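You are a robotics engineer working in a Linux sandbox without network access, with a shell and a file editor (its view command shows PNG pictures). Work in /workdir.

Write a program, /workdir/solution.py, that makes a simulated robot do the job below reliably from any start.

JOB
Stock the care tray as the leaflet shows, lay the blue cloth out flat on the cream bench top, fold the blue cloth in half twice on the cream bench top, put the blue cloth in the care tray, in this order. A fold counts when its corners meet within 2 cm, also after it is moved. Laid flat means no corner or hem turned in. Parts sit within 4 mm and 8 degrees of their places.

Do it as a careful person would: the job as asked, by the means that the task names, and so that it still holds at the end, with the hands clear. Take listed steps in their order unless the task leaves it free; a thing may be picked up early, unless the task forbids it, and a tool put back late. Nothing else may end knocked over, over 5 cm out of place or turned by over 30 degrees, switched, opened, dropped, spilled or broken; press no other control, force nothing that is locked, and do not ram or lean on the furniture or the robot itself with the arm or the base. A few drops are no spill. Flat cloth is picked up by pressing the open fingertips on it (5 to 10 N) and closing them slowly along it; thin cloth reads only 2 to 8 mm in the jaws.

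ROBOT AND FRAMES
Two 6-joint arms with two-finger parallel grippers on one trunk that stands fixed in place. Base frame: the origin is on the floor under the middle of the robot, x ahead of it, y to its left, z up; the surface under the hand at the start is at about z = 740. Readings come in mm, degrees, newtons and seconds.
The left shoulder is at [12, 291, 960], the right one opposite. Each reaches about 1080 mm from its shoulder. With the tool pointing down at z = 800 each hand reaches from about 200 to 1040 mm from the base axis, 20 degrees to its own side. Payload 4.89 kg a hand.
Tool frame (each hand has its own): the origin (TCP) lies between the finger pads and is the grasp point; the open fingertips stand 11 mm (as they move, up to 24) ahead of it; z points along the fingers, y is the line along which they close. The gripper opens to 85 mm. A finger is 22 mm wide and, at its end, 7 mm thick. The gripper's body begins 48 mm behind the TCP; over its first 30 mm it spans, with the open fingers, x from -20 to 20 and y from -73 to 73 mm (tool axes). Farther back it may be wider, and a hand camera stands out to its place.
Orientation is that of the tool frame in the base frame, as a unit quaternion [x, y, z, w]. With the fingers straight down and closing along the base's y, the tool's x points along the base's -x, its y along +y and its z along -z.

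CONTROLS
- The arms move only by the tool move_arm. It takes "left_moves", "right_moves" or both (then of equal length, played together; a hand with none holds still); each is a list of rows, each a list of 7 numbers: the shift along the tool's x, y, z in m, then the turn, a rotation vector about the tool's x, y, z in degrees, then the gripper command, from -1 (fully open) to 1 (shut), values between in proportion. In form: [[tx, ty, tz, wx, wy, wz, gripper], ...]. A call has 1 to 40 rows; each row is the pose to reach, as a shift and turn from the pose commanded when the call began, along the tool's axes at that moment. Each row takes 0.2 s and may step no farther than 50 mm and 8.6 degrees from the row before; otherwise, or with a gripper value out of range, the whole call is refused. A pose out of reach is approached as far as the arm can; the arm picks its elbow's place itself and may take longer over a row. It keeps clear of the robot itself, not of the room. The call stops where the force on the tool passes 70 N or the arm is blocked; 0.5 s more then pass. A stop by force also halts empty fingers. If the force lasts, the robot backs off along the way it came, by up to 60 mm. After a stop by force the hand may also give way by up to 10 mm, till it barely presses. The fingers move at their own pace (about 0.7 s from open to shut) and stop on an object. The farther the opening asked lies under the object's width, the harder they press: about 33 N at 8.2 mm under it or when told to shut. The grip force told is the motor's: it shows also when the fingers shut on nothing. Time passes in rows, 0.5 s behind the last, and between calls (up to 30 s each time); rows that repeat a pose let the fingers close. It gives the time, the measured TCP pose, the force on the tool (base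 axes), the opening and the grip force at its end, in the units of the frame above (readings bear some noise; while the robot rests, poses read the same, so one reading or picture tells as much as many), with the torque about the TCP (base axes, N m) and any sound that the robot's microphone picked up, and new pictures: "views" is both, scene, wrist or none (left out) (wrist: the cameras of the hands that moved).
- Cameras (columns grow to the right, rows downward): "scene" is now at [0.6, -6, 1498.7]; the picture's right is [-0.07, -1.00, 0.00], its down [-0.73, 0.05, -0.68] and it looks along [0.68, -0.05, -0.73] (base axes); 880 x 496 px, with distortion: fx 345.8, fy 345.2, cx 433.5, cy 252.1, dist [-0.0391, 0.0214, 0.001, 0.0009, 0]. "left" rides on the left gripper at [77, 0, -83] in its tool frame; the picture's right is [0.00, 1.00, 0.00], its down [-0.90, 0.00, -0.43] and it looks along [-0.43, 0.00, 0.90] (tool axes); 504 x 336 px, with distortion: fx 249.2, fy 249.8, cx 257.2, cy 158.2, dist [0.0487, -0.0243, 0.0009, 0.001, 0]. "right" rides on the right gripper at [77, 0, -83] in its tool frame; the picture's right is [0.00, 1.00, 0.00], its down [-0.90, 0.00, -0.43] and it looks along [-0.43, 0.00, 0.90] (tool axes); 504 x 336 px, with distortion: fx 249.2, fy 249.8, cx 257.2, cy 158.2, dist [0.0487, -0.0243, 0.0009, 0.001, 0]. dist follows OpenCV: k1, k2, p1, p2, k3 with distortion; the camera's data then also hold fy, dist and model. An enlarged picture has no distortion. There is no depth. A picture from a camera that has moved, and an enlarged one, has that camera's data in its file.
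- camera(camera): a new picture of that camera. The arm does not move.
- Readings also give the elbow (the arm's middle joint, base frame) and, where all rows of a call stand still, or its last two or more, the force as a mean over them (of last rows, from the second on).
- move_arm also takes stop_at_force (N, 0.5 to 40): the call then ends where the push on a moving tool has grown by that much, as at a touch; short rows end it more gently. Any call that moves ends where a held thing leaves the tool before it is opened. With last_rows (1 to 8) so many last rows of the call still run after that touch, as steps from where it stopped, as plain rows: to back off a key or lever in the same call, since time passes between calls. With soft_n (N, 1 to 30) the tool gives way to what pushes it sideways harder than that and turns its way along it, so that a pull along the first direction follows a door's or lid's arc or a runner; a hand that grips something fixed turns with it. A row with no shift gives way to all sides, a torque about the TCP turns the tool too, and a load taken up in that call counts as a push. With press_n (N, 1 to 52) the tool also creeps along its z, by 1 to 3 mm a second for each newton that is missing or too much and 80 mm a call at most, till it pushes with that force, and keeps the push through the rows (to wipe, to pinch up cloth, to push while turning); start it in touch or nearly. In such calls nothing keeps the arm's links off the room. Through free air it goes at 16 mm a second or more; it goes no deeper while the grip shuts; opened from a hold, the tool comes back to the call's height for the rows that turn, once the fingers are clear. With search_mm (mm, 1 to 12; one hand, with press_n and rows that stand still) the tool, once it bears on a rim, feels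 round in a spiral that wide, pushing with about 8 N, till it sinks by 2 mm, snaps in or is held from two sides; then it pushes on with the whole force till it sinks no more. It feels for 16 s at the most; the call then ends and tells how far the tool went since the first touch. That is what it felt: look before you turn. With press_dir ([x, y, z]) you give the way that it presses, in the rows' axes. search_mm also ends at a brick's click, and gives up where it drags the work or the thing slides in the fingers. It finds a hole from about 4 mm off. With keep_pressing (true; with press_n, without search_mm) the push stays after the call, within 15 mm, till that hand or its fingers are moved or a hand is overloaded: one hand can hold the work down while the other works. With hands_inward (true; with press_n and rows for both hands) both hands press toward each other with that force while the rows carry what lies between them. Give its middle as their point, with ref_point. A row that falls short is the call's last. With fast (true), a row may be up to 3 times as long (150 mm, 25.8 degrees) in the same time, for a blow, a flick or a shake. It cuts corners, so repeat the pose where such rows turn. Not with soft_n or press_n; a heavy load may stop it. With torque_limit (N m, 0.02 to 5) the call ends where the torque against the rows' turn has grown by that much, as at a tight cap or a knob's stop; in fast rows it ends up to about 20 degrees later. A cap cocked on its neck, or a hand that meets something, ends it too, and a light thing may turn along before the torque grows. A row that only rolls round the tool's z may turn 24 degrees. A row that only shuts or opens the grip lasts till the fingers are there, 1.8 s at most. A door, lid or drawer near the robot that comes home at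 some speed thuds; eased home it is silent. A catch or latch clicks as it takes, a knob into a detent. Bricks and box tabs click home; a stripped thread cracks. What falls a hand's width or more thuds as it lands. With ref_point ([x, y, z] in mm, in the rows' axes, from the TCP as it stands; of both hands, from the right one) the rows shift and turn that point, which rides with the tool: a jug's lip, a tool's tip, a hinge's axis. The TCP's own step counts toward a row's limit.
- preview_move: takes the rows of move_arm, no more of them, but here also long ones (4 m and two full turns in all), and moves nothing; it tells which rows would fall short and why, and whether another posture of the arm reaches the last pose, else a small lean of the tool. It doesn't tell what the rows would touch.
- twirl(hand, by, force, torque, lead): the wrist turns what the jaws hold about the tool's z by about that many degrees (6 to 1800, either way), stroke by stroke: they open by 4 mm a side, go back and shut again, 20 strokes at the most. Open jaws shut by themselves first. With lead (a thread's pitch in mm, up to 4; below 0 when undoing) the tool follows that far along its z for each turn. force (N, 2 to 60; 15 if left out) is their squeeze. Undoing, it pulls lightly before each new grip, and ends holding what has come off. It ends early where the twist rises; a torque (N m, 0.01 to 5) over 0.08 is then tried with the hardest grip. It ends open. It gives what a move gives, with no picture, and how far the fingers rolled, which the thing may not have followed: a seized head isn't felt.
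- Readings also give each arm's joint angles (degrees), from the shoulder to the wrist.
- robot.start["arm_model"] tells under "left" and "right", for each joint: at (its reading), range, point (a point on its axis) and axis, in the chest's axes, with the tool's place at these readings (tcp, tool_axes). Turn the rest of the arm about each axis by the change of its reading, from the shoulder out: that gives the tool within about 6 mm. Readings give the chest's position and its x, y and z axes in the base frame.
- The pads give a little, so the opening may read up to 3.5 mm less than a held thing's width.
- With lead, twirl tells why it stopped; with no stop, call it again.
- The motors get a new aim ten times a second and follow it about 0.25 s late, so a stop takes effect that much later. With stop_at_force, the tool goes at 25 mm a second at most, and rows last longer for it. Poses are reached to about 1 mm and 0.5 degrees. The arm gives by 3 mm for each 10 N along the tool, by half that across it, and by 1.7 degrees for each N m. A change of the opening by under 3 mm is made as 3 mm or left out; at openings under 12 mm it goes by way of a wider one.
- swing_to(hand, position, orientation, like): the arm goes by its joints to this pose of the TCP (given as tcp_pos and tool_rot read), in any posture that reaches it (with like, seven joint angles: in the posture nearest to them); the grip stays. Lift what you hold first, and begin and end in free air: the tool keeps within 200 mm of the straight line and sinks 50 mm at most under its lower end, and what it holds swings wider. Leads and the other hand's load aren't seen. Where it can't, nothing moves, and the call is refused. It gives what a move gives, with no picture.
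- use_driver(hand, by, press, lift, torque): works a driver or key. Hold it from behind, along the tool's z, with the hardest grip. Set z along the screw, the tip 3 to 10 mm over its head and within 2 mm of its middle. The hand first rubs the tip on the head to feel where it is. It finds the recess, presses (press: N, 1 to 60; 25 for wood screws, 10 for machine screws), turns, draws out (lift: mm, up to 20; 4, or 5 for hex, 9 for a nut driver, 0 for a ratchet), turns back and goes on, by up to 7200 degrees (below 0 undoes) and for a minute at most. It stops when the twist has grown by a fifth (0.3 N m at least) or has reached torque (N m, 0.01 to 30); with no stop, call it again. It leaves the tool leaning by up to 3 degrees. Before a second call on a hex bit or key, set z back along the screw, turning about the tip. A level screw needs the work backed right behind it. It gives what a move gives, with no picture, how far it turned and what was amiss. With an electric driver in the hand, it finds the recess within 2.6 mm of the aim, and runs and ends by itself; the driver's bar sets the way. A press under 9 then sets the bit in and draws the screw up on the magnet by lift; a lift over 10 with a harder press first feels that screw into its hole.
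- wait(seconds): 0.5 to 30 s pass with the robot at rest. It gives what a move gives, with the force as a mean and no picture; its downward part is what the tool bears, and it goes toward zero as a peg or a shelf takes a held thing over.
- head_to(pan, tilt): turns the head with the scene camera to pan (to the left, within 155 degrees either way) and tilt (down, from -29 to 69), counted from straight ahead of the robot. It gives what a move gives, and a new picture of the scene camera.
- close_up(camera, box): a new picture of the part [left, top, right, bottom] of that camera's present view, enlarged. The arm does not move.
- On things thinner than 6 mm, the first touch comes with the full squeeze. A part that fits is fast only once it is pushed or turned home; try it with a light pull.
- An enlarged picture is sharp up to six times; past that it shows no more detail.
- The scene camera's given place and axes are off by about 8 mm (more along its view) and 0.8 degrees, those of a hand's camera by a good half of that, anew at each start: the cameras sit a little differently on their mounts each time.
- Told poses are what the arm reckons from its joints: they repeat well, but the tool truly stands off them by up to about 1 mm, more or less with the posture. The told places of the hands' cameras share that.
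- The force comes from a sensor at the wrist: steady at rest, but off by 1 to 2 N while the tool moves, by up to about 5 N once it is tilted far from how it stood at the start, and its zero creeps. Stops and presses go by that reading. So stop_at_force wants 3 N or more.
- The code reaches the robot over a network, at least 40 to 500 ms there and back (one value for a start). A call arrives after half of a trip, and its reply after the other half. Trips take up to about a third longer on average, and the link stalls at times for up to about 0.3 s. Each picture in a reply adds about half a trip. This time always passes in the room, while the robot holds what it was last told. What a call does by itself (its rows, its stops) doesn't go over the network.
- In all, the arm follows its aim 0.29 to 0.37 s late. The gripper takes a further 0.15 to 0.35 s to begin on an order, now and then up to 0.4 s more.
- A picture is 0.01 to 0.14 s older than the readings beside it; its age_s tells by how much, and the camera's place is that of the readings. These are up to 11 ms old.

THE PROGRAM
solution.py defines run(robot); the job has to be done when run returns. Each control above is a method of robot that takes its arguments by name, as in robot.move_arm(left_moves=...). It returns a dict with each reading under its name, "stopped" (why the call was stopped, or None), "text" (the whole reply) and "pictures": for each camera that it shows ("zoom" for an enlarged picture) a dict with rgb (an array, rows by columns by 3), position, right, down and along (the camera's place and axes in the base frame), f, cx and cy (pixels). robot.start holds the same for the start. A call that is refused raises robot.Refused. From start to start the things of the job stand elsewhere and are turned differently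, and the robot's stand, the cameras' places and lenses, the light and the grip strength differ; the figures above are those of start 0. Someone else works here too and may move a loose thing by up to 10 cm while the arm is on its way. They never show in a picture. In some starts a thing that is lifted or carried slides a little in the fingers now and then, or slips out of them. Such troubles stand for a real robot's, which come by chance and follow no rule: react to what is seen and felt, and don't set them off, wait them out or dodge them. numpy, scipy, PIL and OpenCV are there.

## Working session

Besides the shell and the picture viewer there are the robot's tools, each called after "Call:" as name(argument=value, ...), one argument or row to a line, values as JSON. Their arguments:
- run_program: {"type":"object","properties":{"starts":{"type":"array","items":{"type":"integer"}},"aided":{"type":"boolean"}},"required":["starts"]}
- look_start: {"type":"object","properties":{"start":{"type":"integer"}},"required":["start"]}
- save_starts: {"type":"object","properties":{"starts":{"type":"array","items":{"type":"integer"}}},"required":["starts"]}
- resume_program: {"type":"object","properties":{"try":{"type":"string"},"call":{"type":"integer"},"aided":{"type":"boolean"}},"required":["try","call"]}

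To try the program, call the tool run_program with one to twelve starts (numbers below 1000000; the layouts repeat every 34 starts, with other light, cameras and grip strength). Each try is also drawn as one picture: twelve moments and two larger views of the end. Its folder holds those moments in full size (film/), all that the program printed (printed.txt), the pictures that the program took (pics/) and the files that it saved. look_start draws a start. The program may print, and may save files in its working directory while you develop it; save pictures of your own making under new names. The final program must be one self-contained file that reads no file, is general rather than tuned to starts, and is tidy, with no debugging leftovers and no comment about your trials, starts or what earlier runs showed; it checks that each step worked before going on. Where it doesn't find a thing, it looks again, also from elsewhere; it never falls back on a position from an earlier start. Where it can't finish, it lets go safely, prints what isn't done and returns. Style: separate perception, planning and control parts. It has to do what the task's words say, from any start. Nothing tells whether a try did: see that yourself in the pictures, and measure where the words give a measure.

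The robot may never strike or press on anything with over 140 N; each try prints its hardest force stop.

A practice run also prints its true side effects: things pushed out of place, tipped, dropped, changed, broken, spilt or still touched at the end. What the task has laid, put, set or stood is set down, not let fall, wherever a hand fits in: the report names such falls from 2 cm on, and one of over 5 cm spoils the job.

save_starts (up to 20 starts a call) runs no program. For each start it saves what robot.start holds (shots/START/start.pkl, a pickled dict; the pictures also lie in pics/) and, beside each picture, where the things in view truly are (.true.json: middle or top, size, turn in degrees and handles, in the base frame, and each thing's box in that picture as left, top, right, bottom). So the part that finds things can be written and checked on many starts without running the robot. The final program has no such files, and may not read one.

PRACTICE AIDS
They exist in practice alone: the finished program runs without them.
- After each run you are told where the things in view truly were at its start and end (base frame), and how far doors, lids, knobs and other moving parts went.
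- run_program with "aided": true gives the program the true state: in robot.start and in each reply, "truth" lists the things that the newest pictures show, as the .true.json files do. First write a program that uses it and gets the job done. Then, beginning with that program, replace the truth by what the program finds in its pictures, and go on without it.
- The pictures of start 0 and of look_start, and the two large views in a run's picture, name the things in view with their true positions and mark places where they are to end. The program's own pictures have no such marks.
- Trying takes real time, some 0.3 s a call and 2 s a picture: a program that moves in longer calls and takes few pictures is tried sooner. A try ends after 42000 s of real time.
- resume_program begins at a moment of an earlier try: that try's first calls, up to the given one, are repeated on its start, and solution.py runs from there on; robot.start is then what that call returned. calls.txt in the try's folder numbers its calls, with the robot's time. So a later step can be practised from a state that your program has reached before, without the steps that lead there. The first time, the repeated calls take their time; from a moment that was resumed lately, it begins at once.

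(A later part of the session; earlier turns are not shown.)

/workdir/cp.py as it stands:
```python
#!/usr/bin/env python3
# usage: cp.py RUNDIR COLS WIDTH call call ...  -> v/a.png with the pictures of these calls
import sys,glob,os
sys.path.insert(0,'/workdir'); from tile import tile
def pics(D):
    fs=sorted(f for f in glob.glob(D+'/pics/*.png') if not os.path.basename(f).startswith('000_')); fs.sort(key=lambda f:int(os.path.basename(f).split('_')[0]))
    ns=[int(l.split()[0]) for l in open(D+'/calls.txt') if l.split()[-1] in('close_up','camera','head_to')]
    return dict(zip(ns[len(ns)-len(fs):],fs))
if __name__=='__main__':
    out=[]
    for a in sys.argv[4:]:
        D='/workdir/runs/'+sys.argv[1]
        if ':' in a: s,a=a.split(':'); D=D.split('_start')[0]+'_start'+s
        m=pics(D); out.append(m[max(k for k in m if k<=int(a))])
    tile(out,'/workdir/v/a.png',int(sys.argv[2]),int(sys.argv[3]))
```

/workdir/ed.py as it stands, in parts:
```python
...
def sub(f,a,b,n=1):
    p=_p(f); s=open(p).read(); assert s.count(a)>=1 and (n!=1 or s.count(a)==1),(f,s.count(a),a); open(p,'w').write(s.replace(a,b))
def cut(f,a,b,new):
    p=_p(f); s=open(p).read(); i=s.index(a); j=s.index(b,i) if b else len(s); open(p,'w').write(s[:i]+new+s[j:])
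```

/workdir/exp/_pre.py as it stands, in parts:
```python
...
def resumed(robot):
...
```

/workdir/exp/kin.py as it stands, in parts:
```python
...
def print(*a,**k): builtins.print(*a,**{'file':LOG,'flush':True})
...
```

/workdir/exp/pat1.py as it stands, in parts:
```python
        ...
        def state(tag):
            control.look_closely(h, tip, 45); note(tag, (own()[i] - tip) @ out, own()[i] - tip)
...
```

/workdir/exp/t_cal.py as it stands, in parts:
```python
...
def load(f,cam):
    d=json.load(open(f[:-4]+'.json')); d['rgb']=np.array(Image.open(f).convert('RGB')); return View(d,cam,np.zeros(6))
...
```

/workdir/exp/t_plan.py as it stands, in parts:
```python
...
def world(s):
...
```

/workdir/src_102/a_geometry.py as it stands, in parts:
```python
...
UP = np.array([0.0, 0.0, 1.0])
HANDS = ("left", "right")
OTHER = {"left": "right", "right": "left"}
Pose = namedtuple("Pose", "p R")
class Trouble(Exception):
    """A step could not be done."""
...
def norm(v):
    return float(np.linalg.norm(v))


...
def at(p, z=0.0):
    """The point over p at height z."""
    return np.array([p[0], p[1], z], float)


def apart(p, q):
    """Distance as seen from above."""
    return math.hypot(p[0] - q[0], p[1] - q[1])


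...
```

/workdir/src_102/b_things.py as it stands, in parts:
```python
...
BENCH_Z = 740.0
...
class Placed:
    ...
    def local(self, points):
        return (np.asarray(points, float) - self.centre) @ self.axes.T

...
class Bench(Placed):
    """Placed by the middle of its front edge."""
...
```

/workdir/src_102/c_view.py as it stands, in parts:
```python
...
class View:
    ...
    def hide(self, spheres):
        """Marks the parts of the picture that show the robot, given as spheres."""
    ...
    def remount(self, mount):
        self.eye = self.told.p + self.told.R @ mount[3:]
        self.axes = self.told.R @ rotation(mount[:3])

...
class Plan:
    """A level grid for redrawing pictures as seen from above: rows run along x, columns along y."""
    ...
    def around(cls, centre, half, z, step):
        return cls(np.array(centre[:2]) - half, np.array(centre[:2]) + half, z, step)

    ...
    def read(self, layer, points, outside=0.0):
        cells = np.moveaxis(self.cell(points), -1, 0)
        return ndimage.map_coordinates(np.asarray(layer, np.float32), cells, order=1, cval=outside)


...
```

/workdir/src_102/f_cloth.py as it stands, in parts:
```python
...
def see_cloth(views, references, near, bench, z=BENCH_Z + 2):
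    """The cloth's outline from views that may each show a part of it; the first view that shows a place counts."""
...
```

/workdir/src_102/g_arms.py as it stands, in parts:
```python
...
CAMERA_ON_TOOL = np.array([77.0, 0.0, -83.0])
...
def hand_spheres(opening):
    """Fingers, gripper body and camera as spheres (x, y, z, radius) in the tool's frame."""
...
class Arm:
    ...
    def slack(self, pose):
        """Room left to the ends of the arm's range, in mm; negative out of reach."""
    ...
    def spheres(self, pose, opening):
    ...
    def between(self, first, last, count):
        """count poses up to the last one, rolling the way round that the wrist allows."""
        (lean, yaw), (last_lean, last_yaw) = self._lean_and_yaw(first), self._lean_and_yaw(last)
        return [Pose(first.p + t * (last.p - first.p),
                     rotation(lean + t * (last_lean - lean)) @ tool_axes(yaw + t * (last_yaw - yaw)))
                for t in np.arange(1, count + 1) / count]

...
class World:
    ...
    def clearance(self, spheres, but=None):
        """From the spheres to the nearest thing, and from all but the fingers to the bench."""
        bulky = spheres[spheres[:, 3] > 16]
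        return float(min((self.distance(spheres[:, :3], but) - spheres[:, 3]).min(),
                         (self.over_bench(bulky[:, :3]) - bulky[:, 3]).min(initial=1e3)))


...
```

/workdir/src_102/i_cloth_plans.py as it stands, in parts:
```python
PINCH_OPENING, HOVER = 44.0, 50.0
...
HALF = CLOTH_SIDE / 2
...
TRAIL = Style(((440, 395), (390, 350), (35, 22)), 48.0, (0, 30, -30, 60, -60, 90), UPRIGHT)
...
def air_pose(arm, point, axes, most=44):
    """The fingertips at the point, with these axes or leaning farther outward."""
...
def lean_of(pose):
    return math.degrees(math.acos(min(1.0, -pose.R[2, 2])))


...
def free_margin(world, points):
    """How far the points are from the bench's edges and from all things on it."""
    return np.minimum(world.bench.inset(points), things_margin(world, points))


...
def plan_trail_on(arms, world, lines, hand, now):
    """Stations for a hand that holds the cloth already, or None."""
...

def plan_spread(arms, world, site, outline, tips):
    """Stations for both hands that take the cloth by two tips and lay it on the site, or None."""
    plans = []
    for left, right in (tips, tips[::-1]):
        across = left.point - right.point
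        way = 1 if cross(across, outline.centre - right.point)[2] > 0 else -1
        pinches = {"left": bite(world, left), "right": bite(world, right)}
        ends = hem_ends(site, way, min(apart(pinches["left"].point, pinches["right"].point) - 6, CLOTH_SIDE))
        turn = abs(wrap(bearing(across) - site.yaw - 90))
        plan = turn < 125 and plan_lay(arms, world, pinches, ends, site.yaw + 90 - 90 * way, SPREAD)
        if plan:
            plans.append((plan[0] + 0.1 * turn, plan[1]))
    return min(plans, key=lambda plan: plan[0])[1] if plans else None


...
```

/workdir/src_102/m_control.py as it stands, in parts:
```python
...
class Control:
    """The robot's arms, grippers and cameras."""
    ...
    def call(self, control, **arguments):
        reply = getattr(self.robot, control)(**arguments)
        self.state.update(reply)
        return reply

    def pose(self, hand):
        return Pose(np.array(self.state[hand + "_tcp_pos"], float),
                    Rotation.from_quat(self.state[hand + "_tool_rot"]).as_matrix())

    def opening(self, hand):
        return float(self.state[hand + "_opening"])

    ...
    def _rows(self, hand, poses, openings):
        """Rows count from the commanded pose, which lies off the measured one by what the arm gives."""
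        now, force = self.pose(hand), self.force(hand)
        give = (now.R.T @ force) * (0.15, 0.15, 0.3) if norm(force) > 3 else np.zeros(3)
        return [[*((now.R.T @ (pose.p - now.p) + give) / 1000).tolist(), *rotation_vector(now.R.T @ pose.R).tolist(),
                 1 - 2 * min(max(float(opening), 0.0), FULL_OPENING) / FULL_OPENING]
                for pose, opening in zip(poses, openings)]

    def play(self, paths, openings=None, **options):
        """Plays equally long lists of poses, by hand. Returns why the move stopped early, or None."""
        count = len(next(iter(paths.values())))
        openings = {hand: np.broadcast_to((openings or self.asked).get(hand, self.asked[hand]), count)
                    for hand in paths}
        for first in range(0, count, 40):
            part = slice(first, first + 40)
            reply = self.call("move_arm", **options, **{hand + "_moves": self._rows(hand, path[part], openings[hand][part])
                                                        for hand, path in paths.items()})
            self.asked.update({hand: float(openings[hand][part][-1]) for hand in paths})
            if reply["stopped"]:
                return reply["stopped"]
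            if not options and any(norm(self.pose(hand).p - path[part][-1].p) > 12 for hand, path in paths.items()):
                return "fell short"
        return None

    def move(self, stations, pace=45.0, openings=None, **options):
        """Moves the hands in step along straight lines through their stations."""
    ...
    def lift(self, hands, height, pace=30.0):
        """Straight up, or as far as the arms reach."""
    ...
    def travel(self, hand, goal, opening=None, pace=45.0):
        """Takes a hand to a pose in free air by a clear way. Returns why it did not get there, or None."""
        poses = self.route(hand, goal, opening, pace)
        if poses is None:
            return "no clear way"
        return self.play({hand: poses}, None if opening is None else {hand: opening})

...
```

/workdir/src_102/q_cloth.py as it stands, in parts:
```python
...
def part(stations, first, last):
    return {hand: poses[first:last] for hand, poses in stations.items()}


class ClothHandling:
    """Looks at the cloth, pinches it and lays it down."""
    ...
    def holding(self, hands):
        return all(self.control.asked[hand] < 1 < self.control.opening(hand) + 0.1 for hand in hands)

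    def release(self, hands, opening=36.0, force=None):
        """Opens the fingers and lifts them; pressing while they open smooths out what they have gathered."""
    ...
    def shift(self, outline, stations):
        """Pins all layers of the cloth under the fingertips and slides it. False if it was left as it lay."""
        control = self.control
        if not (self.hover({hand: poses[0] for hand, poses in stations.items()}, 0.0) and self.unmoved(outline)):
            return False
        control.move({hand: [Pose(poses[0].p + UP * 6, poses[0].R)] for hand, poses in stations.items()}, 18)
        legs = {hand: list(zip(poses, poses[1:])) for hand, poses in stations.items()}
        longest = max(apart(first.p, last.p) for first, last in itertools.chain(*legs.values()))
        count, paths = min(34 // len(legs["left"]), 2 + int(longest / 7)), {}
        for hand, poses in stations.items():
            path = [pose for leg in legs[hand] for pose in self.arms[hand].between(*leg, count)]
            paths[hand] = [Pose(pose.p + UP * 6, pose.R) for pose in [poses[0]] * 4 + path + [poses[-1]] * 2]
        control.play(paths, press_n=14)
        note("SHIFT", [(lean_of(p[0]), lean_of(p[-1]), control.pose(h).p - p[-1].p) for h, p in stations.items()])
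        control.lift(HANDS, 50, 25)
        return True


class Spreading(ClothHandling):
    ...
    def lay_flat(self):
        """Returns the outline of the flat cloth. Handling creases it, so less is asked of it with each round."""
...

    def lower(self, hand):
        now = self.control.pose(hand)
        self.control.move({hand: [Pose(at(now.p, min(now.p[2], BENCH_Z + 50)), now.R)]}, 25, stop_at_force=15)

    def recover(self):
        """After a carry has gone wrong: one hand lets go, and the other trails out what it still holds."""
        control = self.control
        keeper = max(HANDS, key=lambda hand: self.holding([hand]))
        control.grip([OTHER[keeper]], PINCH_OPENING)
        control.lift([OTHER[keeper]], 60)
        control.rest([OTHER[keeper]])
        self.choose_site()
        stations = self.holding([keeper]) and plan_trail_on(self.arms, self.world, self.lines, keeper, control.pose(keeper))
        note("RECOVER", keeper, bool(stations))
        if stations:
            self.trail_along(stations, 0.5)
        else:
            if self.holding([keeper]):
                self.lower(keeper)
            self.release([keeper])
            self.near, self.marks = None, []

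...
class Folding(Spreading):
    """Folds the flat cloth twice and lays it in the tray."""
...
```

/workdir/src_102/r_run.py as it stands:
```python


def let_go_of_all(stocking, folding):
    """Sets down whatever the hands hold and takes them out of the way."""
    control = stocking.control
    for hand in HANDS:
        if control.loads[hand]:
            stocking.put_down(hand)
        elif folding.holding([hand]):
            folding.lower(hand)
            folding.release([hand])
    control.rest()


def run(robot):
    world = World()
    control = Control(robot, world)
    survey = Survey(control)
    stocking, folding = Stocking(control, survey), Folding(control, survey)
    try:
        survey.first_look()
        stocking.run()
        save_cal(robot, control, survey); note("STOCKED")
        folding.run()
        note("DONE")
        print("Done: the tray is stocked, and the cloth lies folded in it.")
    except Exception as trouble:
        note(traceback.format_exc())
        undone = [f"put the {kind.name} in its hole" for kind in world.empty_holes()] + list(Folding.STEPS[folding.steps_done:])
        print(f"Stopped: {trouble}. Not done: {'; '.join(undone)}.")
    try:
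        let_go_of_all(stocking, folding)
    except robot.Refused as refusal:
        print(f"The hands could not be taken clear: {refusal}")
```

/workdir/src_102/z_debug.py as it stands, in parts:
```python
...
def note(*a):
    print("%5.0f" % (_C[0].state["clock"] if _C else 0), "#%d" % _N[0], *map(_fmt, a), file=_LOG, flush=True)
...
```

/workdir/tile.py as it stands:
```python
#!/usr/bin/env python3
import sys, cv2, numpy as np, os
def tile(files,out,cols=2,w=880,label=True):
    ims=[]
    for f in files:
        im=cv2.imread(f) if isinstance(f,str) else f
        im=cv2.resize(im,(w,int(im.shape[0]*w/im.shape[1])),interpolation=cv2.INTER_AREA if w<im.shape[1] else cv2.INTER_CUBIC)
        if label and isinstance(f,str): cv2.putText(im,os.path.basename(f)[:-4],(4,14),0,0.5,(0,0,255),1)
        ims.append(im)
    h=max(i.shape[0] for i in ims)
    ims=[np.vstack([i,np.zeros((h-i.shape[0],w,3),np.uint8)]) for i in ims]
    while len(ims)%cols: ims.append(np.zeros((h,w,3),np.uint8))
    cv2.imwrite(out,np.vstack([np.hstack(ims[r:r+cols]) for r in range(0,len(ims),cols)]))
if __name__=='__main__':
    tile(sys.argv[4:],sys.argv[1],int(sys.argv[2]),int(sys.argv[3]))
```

```bash
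cd /workdir && cat > e1.py <<'E'
from ed import *
sub('src/q_cloth.py','''        control.move({hand: [Pose(poses[0].p + UP * 6, poses[0].R)] for hand, poses in stations.items()}, 18)
        legs = {hand: list(zip(poses, poses[1:])) for hand, poses in stations.items()}
        longest = max(apart(first.p, last.p) for first, last in itertools.chain(*legs.values()))
        count, paths = min(34 // len(legs["left"]), 2 + int(longest / 7)), {}
        for hand, poses in stations.items():
            path = [pose for leg in legs[hand] for pose in self.arms[hand].between(*leg, count)]
            paths[hand] = [Pose(pose.p + UP * 6, pose.R) for pose in [poses[0]] * 4 + path + [poses[-1]] * 2]
        control.play(paths, press_n=14)
        note("SHIFT", [(lean_of(p[0]), lean_of(p[-1]), control.pose(h).p - p[-1].p) for h, p in stations.items()])
        control.lift(HANDS, 50, 25)
        return True
''','''        stations = {hand: [Pose(pose.p + UP * 6, pose.R) for pose in poses] for hand, poses in stations.items()}
        control.move(part(stations, 0, 1), 18)
        for first in range(0, len(stations["left"]) - 1, 11):
            if self.press_along(part(stations, first, first + 12)):
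                break
        note("SHIFT", len(stations["left"]), [(lean_of(p[0]), lean_of(p[-1]), control.pose(h).p - p[-1].p) for h, p in stations.items()])
        control.lift(HANDS, 50, 25)
        return True

    def press_along(self, stations):
        """Presses the fingertips down and takes them through the stations in one call. Returns why it stopped early, or None."""
        legs = {hand: list(zip(poses, poses[1:])) for hand, poses in stations.items()}
        longest = max(apart(first.p, last.p) for first, last in itertools.chain(*legs.values()))
        count, paths = min(34 // len(legs["left"]), 2 + int(longest / 7)), {}
        for hand, poses in stations.items():
            path = [pose for leg in legs[hand] for pose in self.arms[hand].between(*leg, count)]
            paths[hand] = [poses[0]] * 4 + path + [poses[-1]] * 2
        return self.control.play(paths, press_n=14)
''')
sub('src/q_cloth.py','''    def lower(self, hand):
        now = self.control.pose(hand)
        self.control.move({hand: [Pose(at(now.p, min(now.p[2], BENCH_Z + 50)), now.R)]}, 25, stop_at_force=15)
''','''    def lower(self, hand):
        """Brings the cloth that a hand holds down on the bench."""
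        control = self.control
        over, down = plan_lowering(self.arms[hand], self.world, control.pose(hand))
        control.travel(hand, over, pace=25) or control.move({hand: [down]}, 25, stop_at_force=15)
''')
sub('src/q_cloth.py','''        stations = self.holding([keeper]) and plan_trail_on(self.arms, self.world, self.lines, keeper, control.pose(keeper))
''','''        stations = self.holding([keeper]) and plan_trail_on(self.arms, self.world, self.lines, keeper, control.pose(keeper))
''')
sub('src/i_cloth_plans.py','''def plan_spread(arms''','''def plan_lowering(arm, world, now):
    """Two poses between which a hand that holds the cloth comes down on a roomy place of the bench."""
    places = Plan.around(now.p, 500, BENCH_Z, 20.0).points.reshape(-1, 3)
    costs = np.linalg.norm(at(now.p, BENCH_Z) - places, axis=1) - 5 * np.minimum(free_margin(world, places), HALF)
    for place in places[np.argsort(costs)]:
        over, down = (air_pose(arm, place + UP * height, now.R) for height in (TRAIL.profile[0][1], 26))
        if over and down and world.clearance(arm.spheres(down, PINCH_OPENING)) > 4:
            return over, down
    return now, now


def plan_spread(arms''')
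sub('src/m_control.py','''            reply = self.call("move_arm", **options, **{hand + "_moves": self._rows(hand, path[part], openings[hand][part])
                                                        for hand, path in paths.items()})
''','''            rows = {hand + "_moves": self._rows(hand, path[part], openings[hand][part]) for hand, path in paths.items()}
            try:
                reply = self.call("move_arm", **options, **rows)
            except self.robot.Refused as refusal:
                note("   REFUSED", str(refusal), traceback.format_stack()[-5:-1])
                return str(refusal)
''')
E
python3 e1.py; grep -n "def plan_route" -A62 src/g_arms.py; grep -n "Refused" src/*.py
```

```text
203:def plan_route(arm, world, start, goal, opening, others, load=None, pace=45.0):
204-    """Poses from start to goal that keep clear of things and of the other arm, as low and direct as may be.
205-
206-    load: the held item, in the tool's frame."""
207-    def room(pose):
208-        """Round the arm, and round its load."""
209-        spheres, spare = arm.spheres(pose, opening), 1e3
210-        if load:
211-            carried = item_spheres(Item(load.kind, pose.p + pose.R @ load.foot, pose.R @ load.axis))
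212-            spare = (world.distance(carried[:, :3], load.kind) - carried[:, 3]).min()
213-        return np.array([min(world.clearance(spheres, load and load.kind), gap_between(spheres, others) - 15), spare])
214-
215-    def needed(pose, growth):
216-        """No more room than the ends have, but for what it grows by with the distance from them."""
217-        return np.min([(20, 8)] + [spare + growth * apart(pose.p, end) for end, spare in ends], 0)
218-
219-    ends = [(pose.p, room(pose) - 2) for pose in (start, goal)]
220-    low = max(start.p[2], goal.p[2])
221-    detours = [[]]
222-    for pull in (0.0, 0.12, 0.3):
223-        for z in (low, low + 30, low + 70, low + 130):
224-            detours.append([Pose(at(pose.p + pull * (arm.base - pose.p), z), pose.R) for pose in (start, goal)])
225-    detours.append([Pose(start.p + UP * 40, start.R), arm.rest(), Pose(goal.p + UP * 40, goal.R)])
226-    for growth, detour in itertools.product((0.25, 0.0), detours):
227-        stations, poses = [start] + detour + [goal], []
228-        for first, last in zip(stations, stations[1:]):
229-            if norm(last.p - first.p) > 0.01 or last is goal or not np.allclose(first.R, last.R):
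230-                poses += arm.between(first, last, arm.steps_between(first, last, pace))
231-        halfway = [Pose((a.p + b.p) / 2, b.R) for a, b in zip([start] + poses, poses)]
232-        if (all(arm.slack(pose) > 1 for pose in poses)
233-                and all((room(pose) >= needed(pose, growth)).all() for pose in poses + halfway)):
234-            return poses
235-    return None
src/m_control.py:57:            except self.robot.Refused as refusal:
src/r_run.py:33:    except robot.Refused as refusal:
```

```bash
cd /workdir && cat > e1.py <<'E'
from ed import *
sub('src/q_cloth.py','''        over, down = plan_lowering(self.arms[hand], self.world, control.pose(hand))
        control.travel(hand, over, pace=25) or control.move({hand: [down]}, 25, stop_at_force=15)
''','''        control.travel(hand, plan_heaping(self.arms[hand], self.world, control.pose(hand)), pace=25)
        now = control.pose(hand)
        control.move({hand: [Pose(at(now.p, min(now.p[2], BENCH_Z + HOVER)), now.R)]}, 25, stop_at_force=15)
''')
cut('src/i_cloth_plans.py','def plan_lowering(','def plan_spread(arms','''def plan_heaping(arm, world, now):
    """The pose in which a hand lets the cloth hang over the nearest roomy place of the bench."""
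    places = Plan.around(now.p, 500, BENCH_Z, 20.0).points.reshape(-1, 3)
    costs = np.linalg.norm(at(now.p, BENCH_Z) - places, axis=1) - 5 * np.minimum(free_margin(world, places), HALF)
    for place in places[np.argsort(costs)]:
        over = air_pose(arm, place + UP * TRAIL.profile[0][1], now.R)
        down = over and Pose(at(over.p, BENCH_Z + HOVER), over.R)
        if down and arm.slack(down) > 2 and world.clearance(arm.spheres(down, PINCH_OPENING)) > 4:
            return over
    return now


''')
sub('src/r_run.py','''            folding.lower(hand)
            folding.release([hand])
''','''            if not folding.holding([OTHER[hand]]):
                folding.lower(hand)
            folding.release([hand])
            control.rest([hand])
''')
E
python3 e1.py; grep -n "def plan_heaping" -A16 src/i_cloth_plans.py
cat > exp/y1.py <<'E'
def run(robot):
    rest = Control.rest
    try:
        held = min(robot.start["left_opening"], robot.start["right_opening"]) < 15 and robot.start["clock"] < 400
        if held: Control.rest = lambda *a: None
        c, survey = resumed(robot); Control.rest = rest; f = Folding(c, survey); t0 = c.state["clock"]
        if held:
            c.asked = dict.fromkeys(HANDS, 0.0)
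            note("open", [c.opening(h) for h in HANDS], [f.world.bench.local(c.pose(h).p) for h in HANDS])
            f.recover(); note("at", bl(True))
        look = ClothHandling.look
        def timed(self, *a):
            if c.state["clock"] > t0 + 330: raise Trouble("cap")
            return look(self, *a)
        ClothHandling.look = timed
        f.lay_flat()
    except Exception:
        note(traceback.format_exc())
E
./res.sh y1 102_start150 102_start151 102_start153
```

```text
209:def plan_heaping(arm, world, now):
210-    """The pose in which a hand lets the cloth hang over the nearest roomy place of the bench."""
211-    places = Plan.around(now.p, 500, BENCH_Z, 20.0).points.reshape(-1, 3)
212-    costs = np.linalg.norm(at(now.p, BENCH_Z) - places, axis=1) - 5 * np.minimum(free_margin(world, places), HALF)
213-    for place in places[np.argsort(costs)]:
214-        over = air_pose(arm, place + UP * TRAIL.profile[0][1], now.R)
215-        down = over and Pose(at(over.p, BENCH_Z + HOVER), over.R)
216-        if down and arm.slack(down) > 2 and world.clearance(arm.spheres(down, PINCH_OPENING)) > 4:
217-            return over
218-    return now
219-
220-
221-def plan_spread(arms, world, site, outline, tips):
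222-    """Stations for both hands that take the cloth by two tips and lay it on the site, or None."""
223-    plans = []
224-    for left, right in (tips, tips[::-1]):
225-        across = left.point - right.point
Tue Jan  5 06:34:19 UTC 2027
```

Call:
resume_program(
  try="102_start153",
  call=236,
  aided=true,
)

```text
start 153: the program ran to its end; ended at 689 s after 142 calls; force stops 0; side effects: none; picture: runs/104_start153/film.png
truly, at the start (base frame, mm): care tray middle [711.0, -68.0, 760.0], turned -96.0 degrees; worktop oil bottle middle [886.0, -84.0, 793.0], turned 92.0 degrees; wood soap bottle middle [936.0, -363.0, 789.0], turned -163.0 degrees; beeswax jar middle [611.0, -400.0, 766.0], turned -79.0 degrees; touch-up stick middle [806.0, -286.0, 775.0], turned -104.0 degrees; touch-up pen middle [911.0, -40.0, 776.0], turned -90.0 degrees; blue cloth middle [773.0, 264.0, 757.0], its own corners [[754.0, 379.0, 741.0], [772.0, 283.0, 741.0], [868.0, 176.0, 741.0], [698.0, 277.0, 741.0]], 27% lying open; cream bench top top [930.0, 100.0, 740.0], turned -90.0 degrees; care tray top [715.0, -22.0, 746.0], turned -96.0 degrees
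truly, at the end (base frame, mm): care tray middle [711.0, -68.0, 760.0], turned -96.0 degrees; worktop oil bottle middle [777.0, -180.0, 799.0], turned -94.0 degrees; wood soap bottle middle [726.0, -175.0, 795.0], turned -96.0 degrees; blue cloth middle [685.0, 322.0, 742.0], its own corners [[534.0, 178.0, 742.0], [541.0, 465.0, 741.0], [838.0, 463.0, 741.0], [829.0, 172.0, 741.0]], 98% lying open; cream bench top top [930.0, 100.0, 740.0], turned -90.0 degrees; care tray top [715.0, -22.0, 746.0], turned -96.0 degrees; care kit leaflet middle [1102.0, -148.0, 873.0], turned -85.0 degrees
```

Call:
resume_program(
  try="102_start150",
  call=329,
  aided=true,
)

```text
start 150: the program ran to its end; ended at 481 s after 19 calls; force stops 0; side effects: none; picture: runs/105_start150/film.png
truly, at the start (base frame, mm): care tray middle [663.0, -263.0, 760.0], turned -96.0 degrees; worktop oil bottle middle [872.0, -542.0, 793.0], turned 33.0 degrees; wood soap bottle middle [858.0, -295.0, 789.0], turned -65.0 degrees; beeswax jar middle [880.0, -377.0, 766.0], turned -159.0 degrees; touch-up stick middle [883.0, -167.0, 775.0], turned 80.0 degrees; touch-up pen middle [844.0, -133.0, 776.0], turned -64.0 degrees; blue cloth middle [760.0, 69.0, 760.0], its own corners [[729.0, 180.0, 741.0], [771.0, 81.0, 741.0], [855.0, -23.0, 741.0], [703.0, 84.0, 775.0]], 20% lying open; cream bench top top [880.0, -100.0, 740.0], turned -90.0 degrees; care tray top [668.0, -217.0, 746.0], turned -96.0 degrees
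truly, at the end (base frame, mm): care tray middle [663.0, -263.0, 760.0], turned -96.0 degrees; worktop oil bottle middle [728.0, -376.0, 799.0], turned -96.0 degrees; wood soap bottle middle [678.0, -370.0, 795.0], turned -96.0 degrees; beeswax jar middle [621.0, -364.0, 772.0], turned -93.0 degrees; touch-up stick middle [568.0, -332.0, 781.0], turned 38.0 degrees; touch-up pen middle [562.0, -383.0, 782.0], turned -44.0 degrees; blue cloth middle [760.0, 68.0, 742.0], its own corners [[645.0, -105.0, 741.0], [594.0, 179.0, 741.0], [879.0, 241.0, 745.0], [875.0, -45.0, 741.0]], 93% lying open; cream bench top top [880.0, -100.0, 740.0], turned -90.0 degrees; care tray top [668.0, -217.0, 746.0], turned -96.0 degrees
```

```bash
cd /workdir; cut -c1-200 runs/104_start153/log.txt | grep -v "agrees\|TRUE" | head -40; echo; cut -c1-200 runs/105_start150/log.txt; python3 tile.py v/a.png 4 320 runs/104_start153/cl_0[1-4].png runs/105_start150/cl_*.png $(ls runs/102_start150/pics/*zoom.png | tail -3)
```

```text
  356 #2 open (0.30 2.00) ([144.2,441.7,286.6] [4.1,229.1,287.9])
  364 #5 site [751.,308.,740.] -37.8
  364 #5 RECOVER right False
  386 #10 at [[87.,242.,3.],[124.,228.,109.],[227.,272.,3.],[146.,215.,1.]]
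  396 #15 edge 61 [529.3,318.5,740.] 0.04
  396 #15 TRAIL [614.3,335.3,742.] 76.6 0.82 (left)
  408 #19 pinched ((left 3.20 6.40 0.00))
  427 #26 edge 57 [529.,236.1,740.] -0.02
  427 #26 TRAIL [738.2,338.2,742.] 88.7 0.90 (left)
  437 #30 pinched ((left 1.70 28.2 0.00))
  457 #37 edge 61 [529.,297.6,740.] -0.03
  457 #37 SPREAD (([593.4,143.2] 51.7 0.30) ([616.,403.] 81.7 0.79)) 260.8 True
  473 #42 pinched ((left 2.00 27.2 0.00) (right 2.00 7.00 0.00))
  479 #44    tension 0 233.2 0.71 2.00 2.00
  498 #54 FACT 0.89 0.87 sides [276.,283.,259.,251.] skew -25.0 blunt [6.,3.,11.,-1.]
  498 #54 edge 21 [529.,297.6,740.] -0.02
  498 #54 SCRAPE 11.3 (2 1) (193.1 181.1 169.1 157.1) (True True)
  531 #64 SHIFT 15 ((0.00 0.00 [0.6,0.1,-5.2]) (0.00 4.00 [0.3,-1.5,-6.7]))
  541 #69 FACT 0.93 0.89 sides [277.,267.,276.,259.] skew 37.7 blunt [-0.,1.,-1.,15.]
  541 #69 edge 29 [529.,302.5,740.] -0.01
  556 #75 SHIFT 2 ((0.00 0.00 [1.8,0.3,-5.2]) (0.00 0.00 [1.3,0.3,-6.]))
  564 #80 FACT 0.83 0.81 sides [257.,281.,243.,264.] skew 8.45 blunt [-4.,4.,-1.,15.]
  564 #80 edge 24 [529.,305.6,740.] -0.01
  582 #86 SHIFT 2 ((0.00 0.00 [0.3,0.6,-5.2]) (10.0 14.0 [1.9,2.5,-6.3]))
  591 #91 FACT 1.00 0.97 sides [291.,280.,289.,281.] skew 12.9 blunt [-1.,6.,3.,-7.]
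  591 #91 edge 61 [528.9,304.6,740.] -0.01
  591 #91 SMOOTH -0.05 (2 3) 19.0
  617 #104 FACT 1.01 0.98 sides [291.,287.,289.,280.] skew 10.2 blunt [-0.,5.,2.,6.]
  617 #104 edge 53 [528.9,300.8,740.] -0.01
  617 #104 SMOOTH -181.5 (1 0) 24.8
  644 #120 FACT 1.01 0.98 sides [289.,287.,291.,285.] skew 7.83 blunt [0.,5.,3.,4.]
  644 #120 edge 24 [528.9,325.7,740.] -0.02
  644 #120 SMOOTH -0.59 (2 3) 19.0
  670 #133 FACT 1.02 0.99 sides [292.,288.,293.,284.] skew 7.17 blunt [-1.,5.,3.,4.]
  670 #133 edge 24 [528.9,323.8,740.] -0.01
  670 #133 SMOOTH -1.17 (2 3) 19.0
  689 #142 Traceback (most recent call last):
  File "solution.py", line 3420, in run
    f.lay_flat()
    ~~~~~~~~~~^^

  480 #19 Traceback (most recent call last):
  File "solution.py", line 3420, in run
    f.lay_flat()
    ~~~~~~~~~~^^
  File "solution.py", line 2868, in lay_flat
    outline = self.smooth(self.look())
                          ~~~~~~~~~^^
  File "solution.py", line 3418, in timed
    return look(self, *a)
  File "solution.py", line 2758, in look
    raise Trouble("the blue cloth could not be seen whole")
<run_path>.Trouble: the blue cloth could not be seen whole
[ WARN:0@0.028] global loadsave.cpp:275 findDecoder imread_('runs/105_start150/cl_*.png'): can't open/read file: check file path/integrity
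Traceback (most recent call last):
  File "/workdir/tile.py", line 15, in <module>
    tile(sys.argv[4:],sys.argv[1],int(sys.argv[2]),int(sys.argv[3]))
    ~~~~^^^^^^^^^^^^^^^^^^^^^^^^^^^^^^^^^^^^^^^^^^^^^^^^^^^^^^^^^^^^
  File "/workdir/tile.py", line 7, in tile
    im=cv2.resize(im,(w,int(im.shape[0]*w/im.shape[1])),interpolation=cv2.INTER_AREA if w<im.shape[1] else cv2.INTER_CUBIC)
                            ^^^^^^^^
AttributeError: 'NoneType' object has no attribute 'shape'
```

View /workdir/v/a.png

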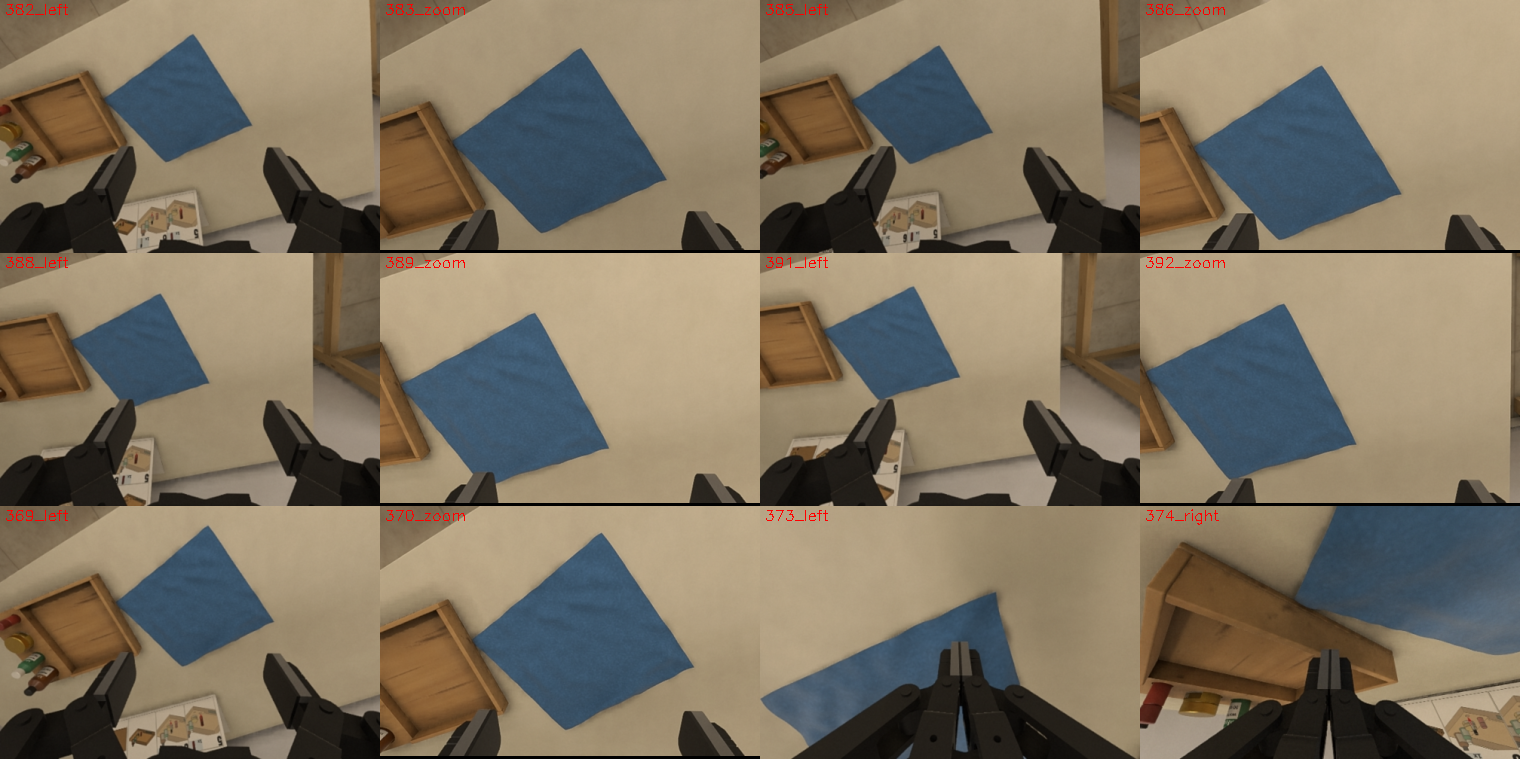

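```bash
cd /workdir; cat runs/105_start150/calls.txt | tail -20; ls runs/105_start150/pics | grep png | tail; python3 tile.py v/a.png 4 380 $(ls runs/105_start150/pics/*.png | tail -8) $(ls runs/102_start150/pics/*.png | tail -4)
```

```text
329 463.7 s close_up
330 464.9 s head_to
331 468.0 s move_arm
332 468.1 s camera
333 469.3 s head_to
334 472.7 s move_arm
335 472.8 s camera
336 473.0 s close_up
337 474.4 s move_arm
338 474.5 s camera
339 474.7 s close_up
340 476.3 s move_arm
341 476.4 s camera
342 476.6 s close_up
343 478.2 s move_arm
344 478.4 s camera
345 478.6 s close_up
346 480.1 s move_arm
347 480.3 s camera
348 480.4 s close_up
379_left.png
380_zoom.png
382_left.png
383_zoom.png
385_left.png
386_zoom.png
388_left.png
389_zoom.png
391_left.png
392_zoom.png
```

View /workdir/v/a.png

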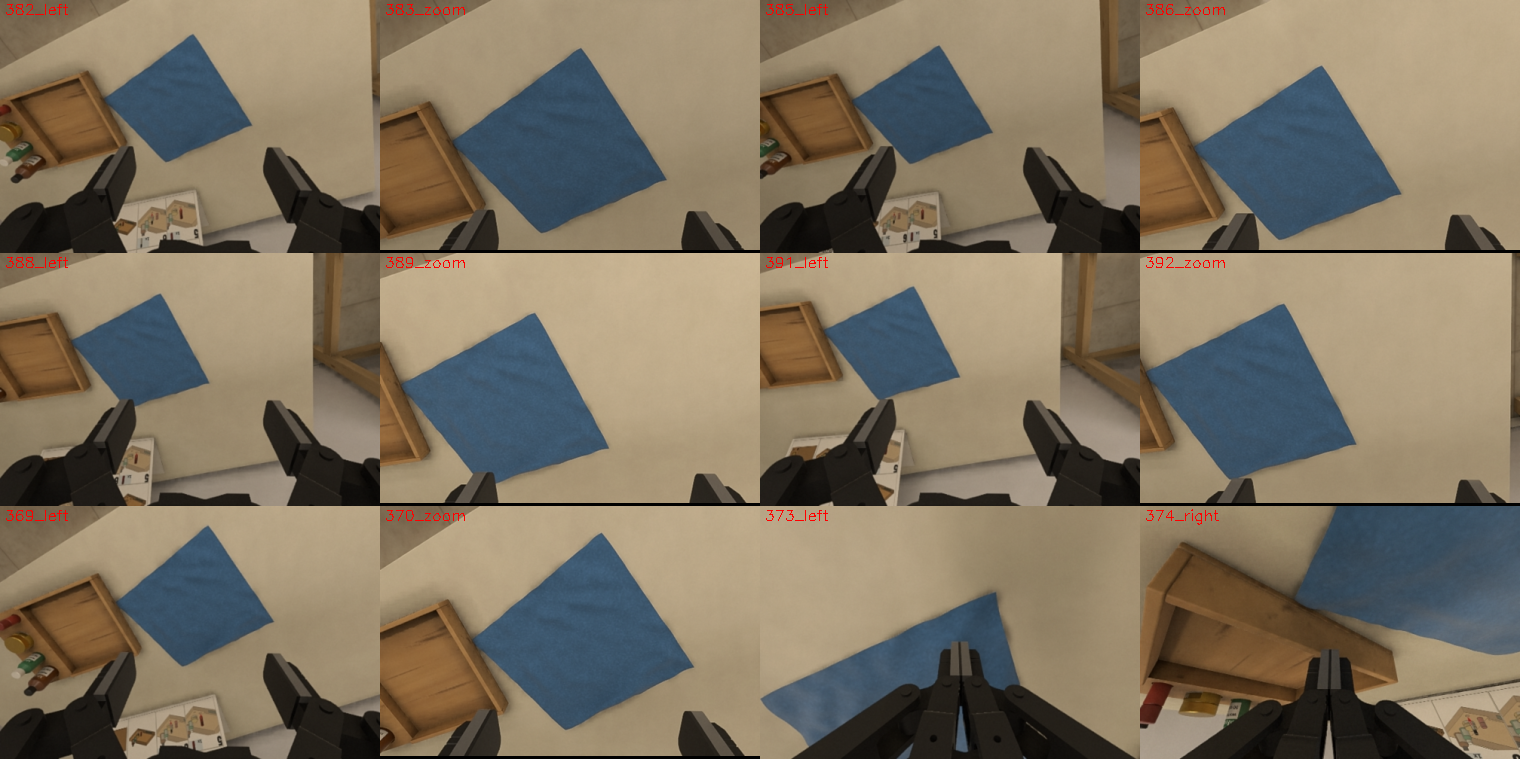

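```bash
cd /workdir && grep -n "class View" -A75 src/*.py | cut -d- -f3- | head -100; grep -n "def overlook" -A28 src/*.py | cut -d- -f3-; grep -n "def plan_overlook\|def plan_view" -A25 src/*.py | cut -d- -f3-; head -30 exp/t_cal.py; cat exp/lib.py | head -40
```

```text
src/c_view.py:7:class View:
    """A picture with its camera. mount corrects the told camera: turn, then shift, in its own axes."""

    def __init__(self, picture, camera, mount):
        self.camera = camera
        self.rgb = np.asarray(picture["rgb"], np.float32)
        self.told = Pose(np.array(picture["position"], float),
                         np.column_stack([picture["right"], picture["down"], picture["along"]]))
        self.focal = np.array([picture["f"], picture.get("fy", picture["f"])], float)
        self.middle = np.array([picture["cx"], picture["cy"]], float)
        self.dist = np.array(picture["dist"], float) if picture.get("dist") is not None else np.zeros(5)
        self.size = np.array(self.rgb.shape[1::-1])
        self.unhidden = np.ones(self.rgb.shape[:2], np.float32)
        self.remount(mount)

    def hide(self, spheres):
        """Marks the parts of the picture that show the robot, given as spheres."""
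        for *centre, radius in spheres:
            depth = (centre - self.eye) @ self.axes[:, 2]
            if depth > max(3 * radius, 0.5 * norm(centre - self.eye)):
                size = (radius + 3) * self.focal[0] / depth
                cv2.circle(self.unhidden, tuple(int(value) for value in self.project(centre)), int(size), 0, -1)
        return self

    def remount(self, mount):
        self.eye = self.told.p + self.told.R @ mount[3:]
        self.axes = self.told.R @ rotation(mount[:3])

    def project(self, points):
        local = (np.asarray(points, float) - self.eye) @ self.axes
        depth = np.maximum(local[..., 2], 1.0)
        x, y = local[..., 0] / depth, local[..., 1] / depth
        if self.dist.any():
            k1, k2, p1, p2, k3 = self.dist
            r = np.minimum(x * x + y * y, 3.0)
            gain = 1 + r * (k1 + r * (k2 + r * k3))
            x, y = (x * gain + 2 * p1 * x * y + p2 * (r + 2 * x * x),
                    y * gain + p1 * (r + 2 * y * y) + 2 * p2 * x * y)
        return np.stack([x, y], -1) * self.focal + self.middle

    def rays(self, pixels):
        flat = (np.asarray(pixels, float).reshape(-1, 2) - self.middle) / self.focal
        if self.dist.any():
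            flat = cv2.undistortPoints(flat[:, None], np.eye(3), self.dist)[:, 0]
        return np.column_stack([flat, np.ones(len(flat))]) @ self.axes.T

    def onto(self, pixels, z):
        """Where the rays through the pixels meet the level plane at z."""
        rays = self.rays(pixels)
        return self.eye + rays * ((z - self.eye[2]) / rays[:, 2])[:, None]

    def _read(self, layer, points, outside):
        pixels = self.project(points).astype(np.float32)
        sheet = pixels.reshape(-1, pixels.shape[-2], 2) if pixels.ndim > 1 else pixels.reshape(1, 1, 2)
        seen = cv2.remap(layer, sheet, None, cv2.INTER_LINEAR, borderValue=(outside,) * 3)
        return seen.reshape(pixels.shape[:-1] + layer.shape[2:])

    def colours(self, points):
        """Colours seen at an array of points, NaN outside the picture."""
        return self._read(self.rgb, points, np.nan)

    def shows(self, points):
        return self._read(self.unhidden, points, 0.0) > 0.5


class Plan:
    """A level grid for redrawing pictures as seen from above: rows run along x, columns along y."""

    def __init__(self, low, high, z, step):
        self.low, self.z, self.step = np.array(low[:2], float), z, step
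        x, y = np.arange(low[0], high[0], step), np.arange(low[1], high[1], step)
        self.points = np.stack(np.broadcast_arrays(x[:, None], y[None, :], float(z)), -1)

    @classmethod
    def around(cls, centre, half, z, step):
        return cls(np.array(centre[:2]) - half, np.array(centre[:2]) + half, z, step)
5)):
        """Brings a hand's camera over the target. Returns that hand, or None."""
        control = self.control
        for hand in sorted(HANDS, key=lambda hand: apart(control.arms[hand].base, target)):
            arm = control.arms[hand]
            for sight in sights:
                pose = arm.viewpoint(target, distance, bearing(target - arm.base), (sight, 0))
                if pose:
                    control.rest([OTHER[hand]])
                    if not control.travel(hand, pose, FULL_OPENING):
                        return hand
        return None

    def search(self, kind, last_seen):
        """Looks for an item, in any posture: first where it was last, then all over the bench."""
        world, tried, best = self.world, [], (0.55, None)
        across = world.bench.local(world.tray.centre)[1]
        targets = [world.bench.point(u, across + v) for v in (-270, 0, -500, 230) for u in (350, 140)]
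        for target in ([] if last_seen is None else [at(last_seen, BENCH_Z)]) + targets:
            for middle in self.likely_places(kind, target):
                if best[0] < 0.68 and all(apart(middle, other) > 25 for other in tried):
                    tried.append(middle)
                    best = max(best, self.examine(kind, middle), key=lambda each: each[0])
            if best[0] >= 0.68:
                break
        if best[1]:
            world.items[kind] = best[1]
        return best[1]

import glob,json,sys,os,numpy as np
from PIL import Image
exec(''.join(open(f).read() for f in sorted(glob.glob('/workdir/src/[a-x]_*.py'))))
def note(*a): pass
np.set_printoptions(precision=1,suppress=True,linewidth=200)
def load(f,cam):
    d=json.load(open(f[:-4]+'.json')); d['rgb']=np.array(Image.open(f).convert('RGB')); return View(d,cam,np.zeros(6))
def views_of(run):
    fs=sorted(glob.glob(run+'/pics/*.png'),key=lambda f:(int(os.path.basename(f).split('_')[0]),f)); out=[]
    for a,b in zip(fs,fs[1:]):
        if b.endswith('zoom.png'):
            cam=os.path.basename(a)[:-4].split('_')[1]; out.append((a,b,cam))
            if cam=='scene' and len(out)>3: break
    return out
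if __name__=='__main__':
    run=sys.argv[1]; vs=views_of(run)
    whole=load(vs[0][0],'scene'); bench=find_bench(whole); ref=bench_colour(whole); rough=spot_tray(whole,bench,ref); close=load(vs[0][1],'scene')
    s,tray=max((match_holes(close,Tray(rough.centre,rough.yaw+t),LEAFLET_ORDER,25,7) for t in(0,180)),key=lambda m:m[0]); print(s,tray.centre,tray.yaw)
    tray=fit_tray([close],[tray],LEAFLET_ORDER,{'scene':np.zeros(6)})[0]; print(tray.centre,tray.yaw)
    for a,b,cam in vs[1:]:
        v=load(b,cam); s,g=match_holes(v,tray,LEAFLET_ORDER,40,4)
        print(cam,round(s,2),g.centre,round(g.yaw,1),[round(match_holes(v,Tray(tray.centre+UP*dz,tray.yaw),LEAFLET_ORDER,40,4)[0],2) for dz in(-20,-10,10,20)])
import sys,pickle,glob,json,time; sys.path.insert(0,'/workdir')
for f in sorted(glob.glob('/workdir/src/[a-y]_*.py')): exec(open(f).read())
from tile import tile
np.set_printoptions(precision=2,suppress=True,linewidth=170)
Z6=np.zeros(6)
def loadpic(png):
    d=json.load(open(png[:-4]+'.json')); d={k:(np.array(v) if isinstance(v,list) else v) for k,v in d.items()}; d['rgb']=cv2.imread(png)[:,:,::-1]; return d
def note(*a): print(*[np.round(x,2) if isinstance(x,(float,np.ndarray,np.floating)) else x for x in a],end=' ')
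def truth(n): return None
from cp import pics
```

```bash
cd /workdir && cat > exp/t_whole.py <<'E'
import sys,pickle; __name__='m'
exec(open('/workdir/exp/t_cal.py').read())
m,refs,pl,st,_=pickle.load(open('runs/102_start150/cal.pkl','rb')); bench=Bench(*pl[0])
fs=sorted(glob.glob('runs/105_start150/pics/*.png'))[-10:]; views=[]; ims=[]
for a,b in zip(fs[::2],fs[1::2]):
    w,z=load(a,'left'),load(b,'left')
    Rt=w.told.R@np.array([[0,1,0],[-0.9,0,-0.43],[-0.43,0,0.9]]); p=w.told.p-Rt@CAMERA_ON_TOOL
    S=hand_spheres(85); S[:,:3]=p+S[:,:3]@Rt.T
    for v in (w,z): v.remount(m['left']); v.hide(S)
    views=[z,w]+views; o=see_cloth(views,[refs['left']]*len(views),np.array([760,68,740.]),bench); print(o.whole,o.area,p,Rt[:,2])
    ims.append(cv2.resize((z.rgb*(0.5+0.5*z.unhidden[...,None]))[...,::-1].astype(np.uint8),(380,253)))
cv2.imwrite('v/a.png',np.hstack(ims[:4]))
E
python3 exp/t_whole.py; grep -n "overlook(" src/*.py
```

```text
False 179425.0 [ 687.4  102.6 1115.1] [-0.  0. -1.]
False 208461.0 [ 655.7  162.9 1134. ] [ 0. -0. -1.]
False 266515.0 [ 646.1  205.4 1152.8] [-0.  0. -1.]
False 251714.0 [ 665.9  254.2 1171.9] [-0. -0. -1.]
False 234658.0 [ 681.2  271.6 1190.6] [ 0. -0. -1.]
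src/p_stock.py:101:    def overlook(self, target, distance=380, sights=(-25, -5)):
src/p_stock.py:132:        hand = self.world.bench.inset(target) > -100 and self.overlook(target, sights=(-14, -28, -5))
src/p_stock.py:149:        control, world, hand = self.control, self.world, self.overlook(middle, 330, (-16, -28, -5))
src/p_stock.py:213:        hand = self.overlook(world.tray.centre, 420, (-8, -25))
src/q_cloth.py:38:            hand = self.survey.overlook(self.near, distance + 20 * attempt, sights=(-18, -28, -5))
```

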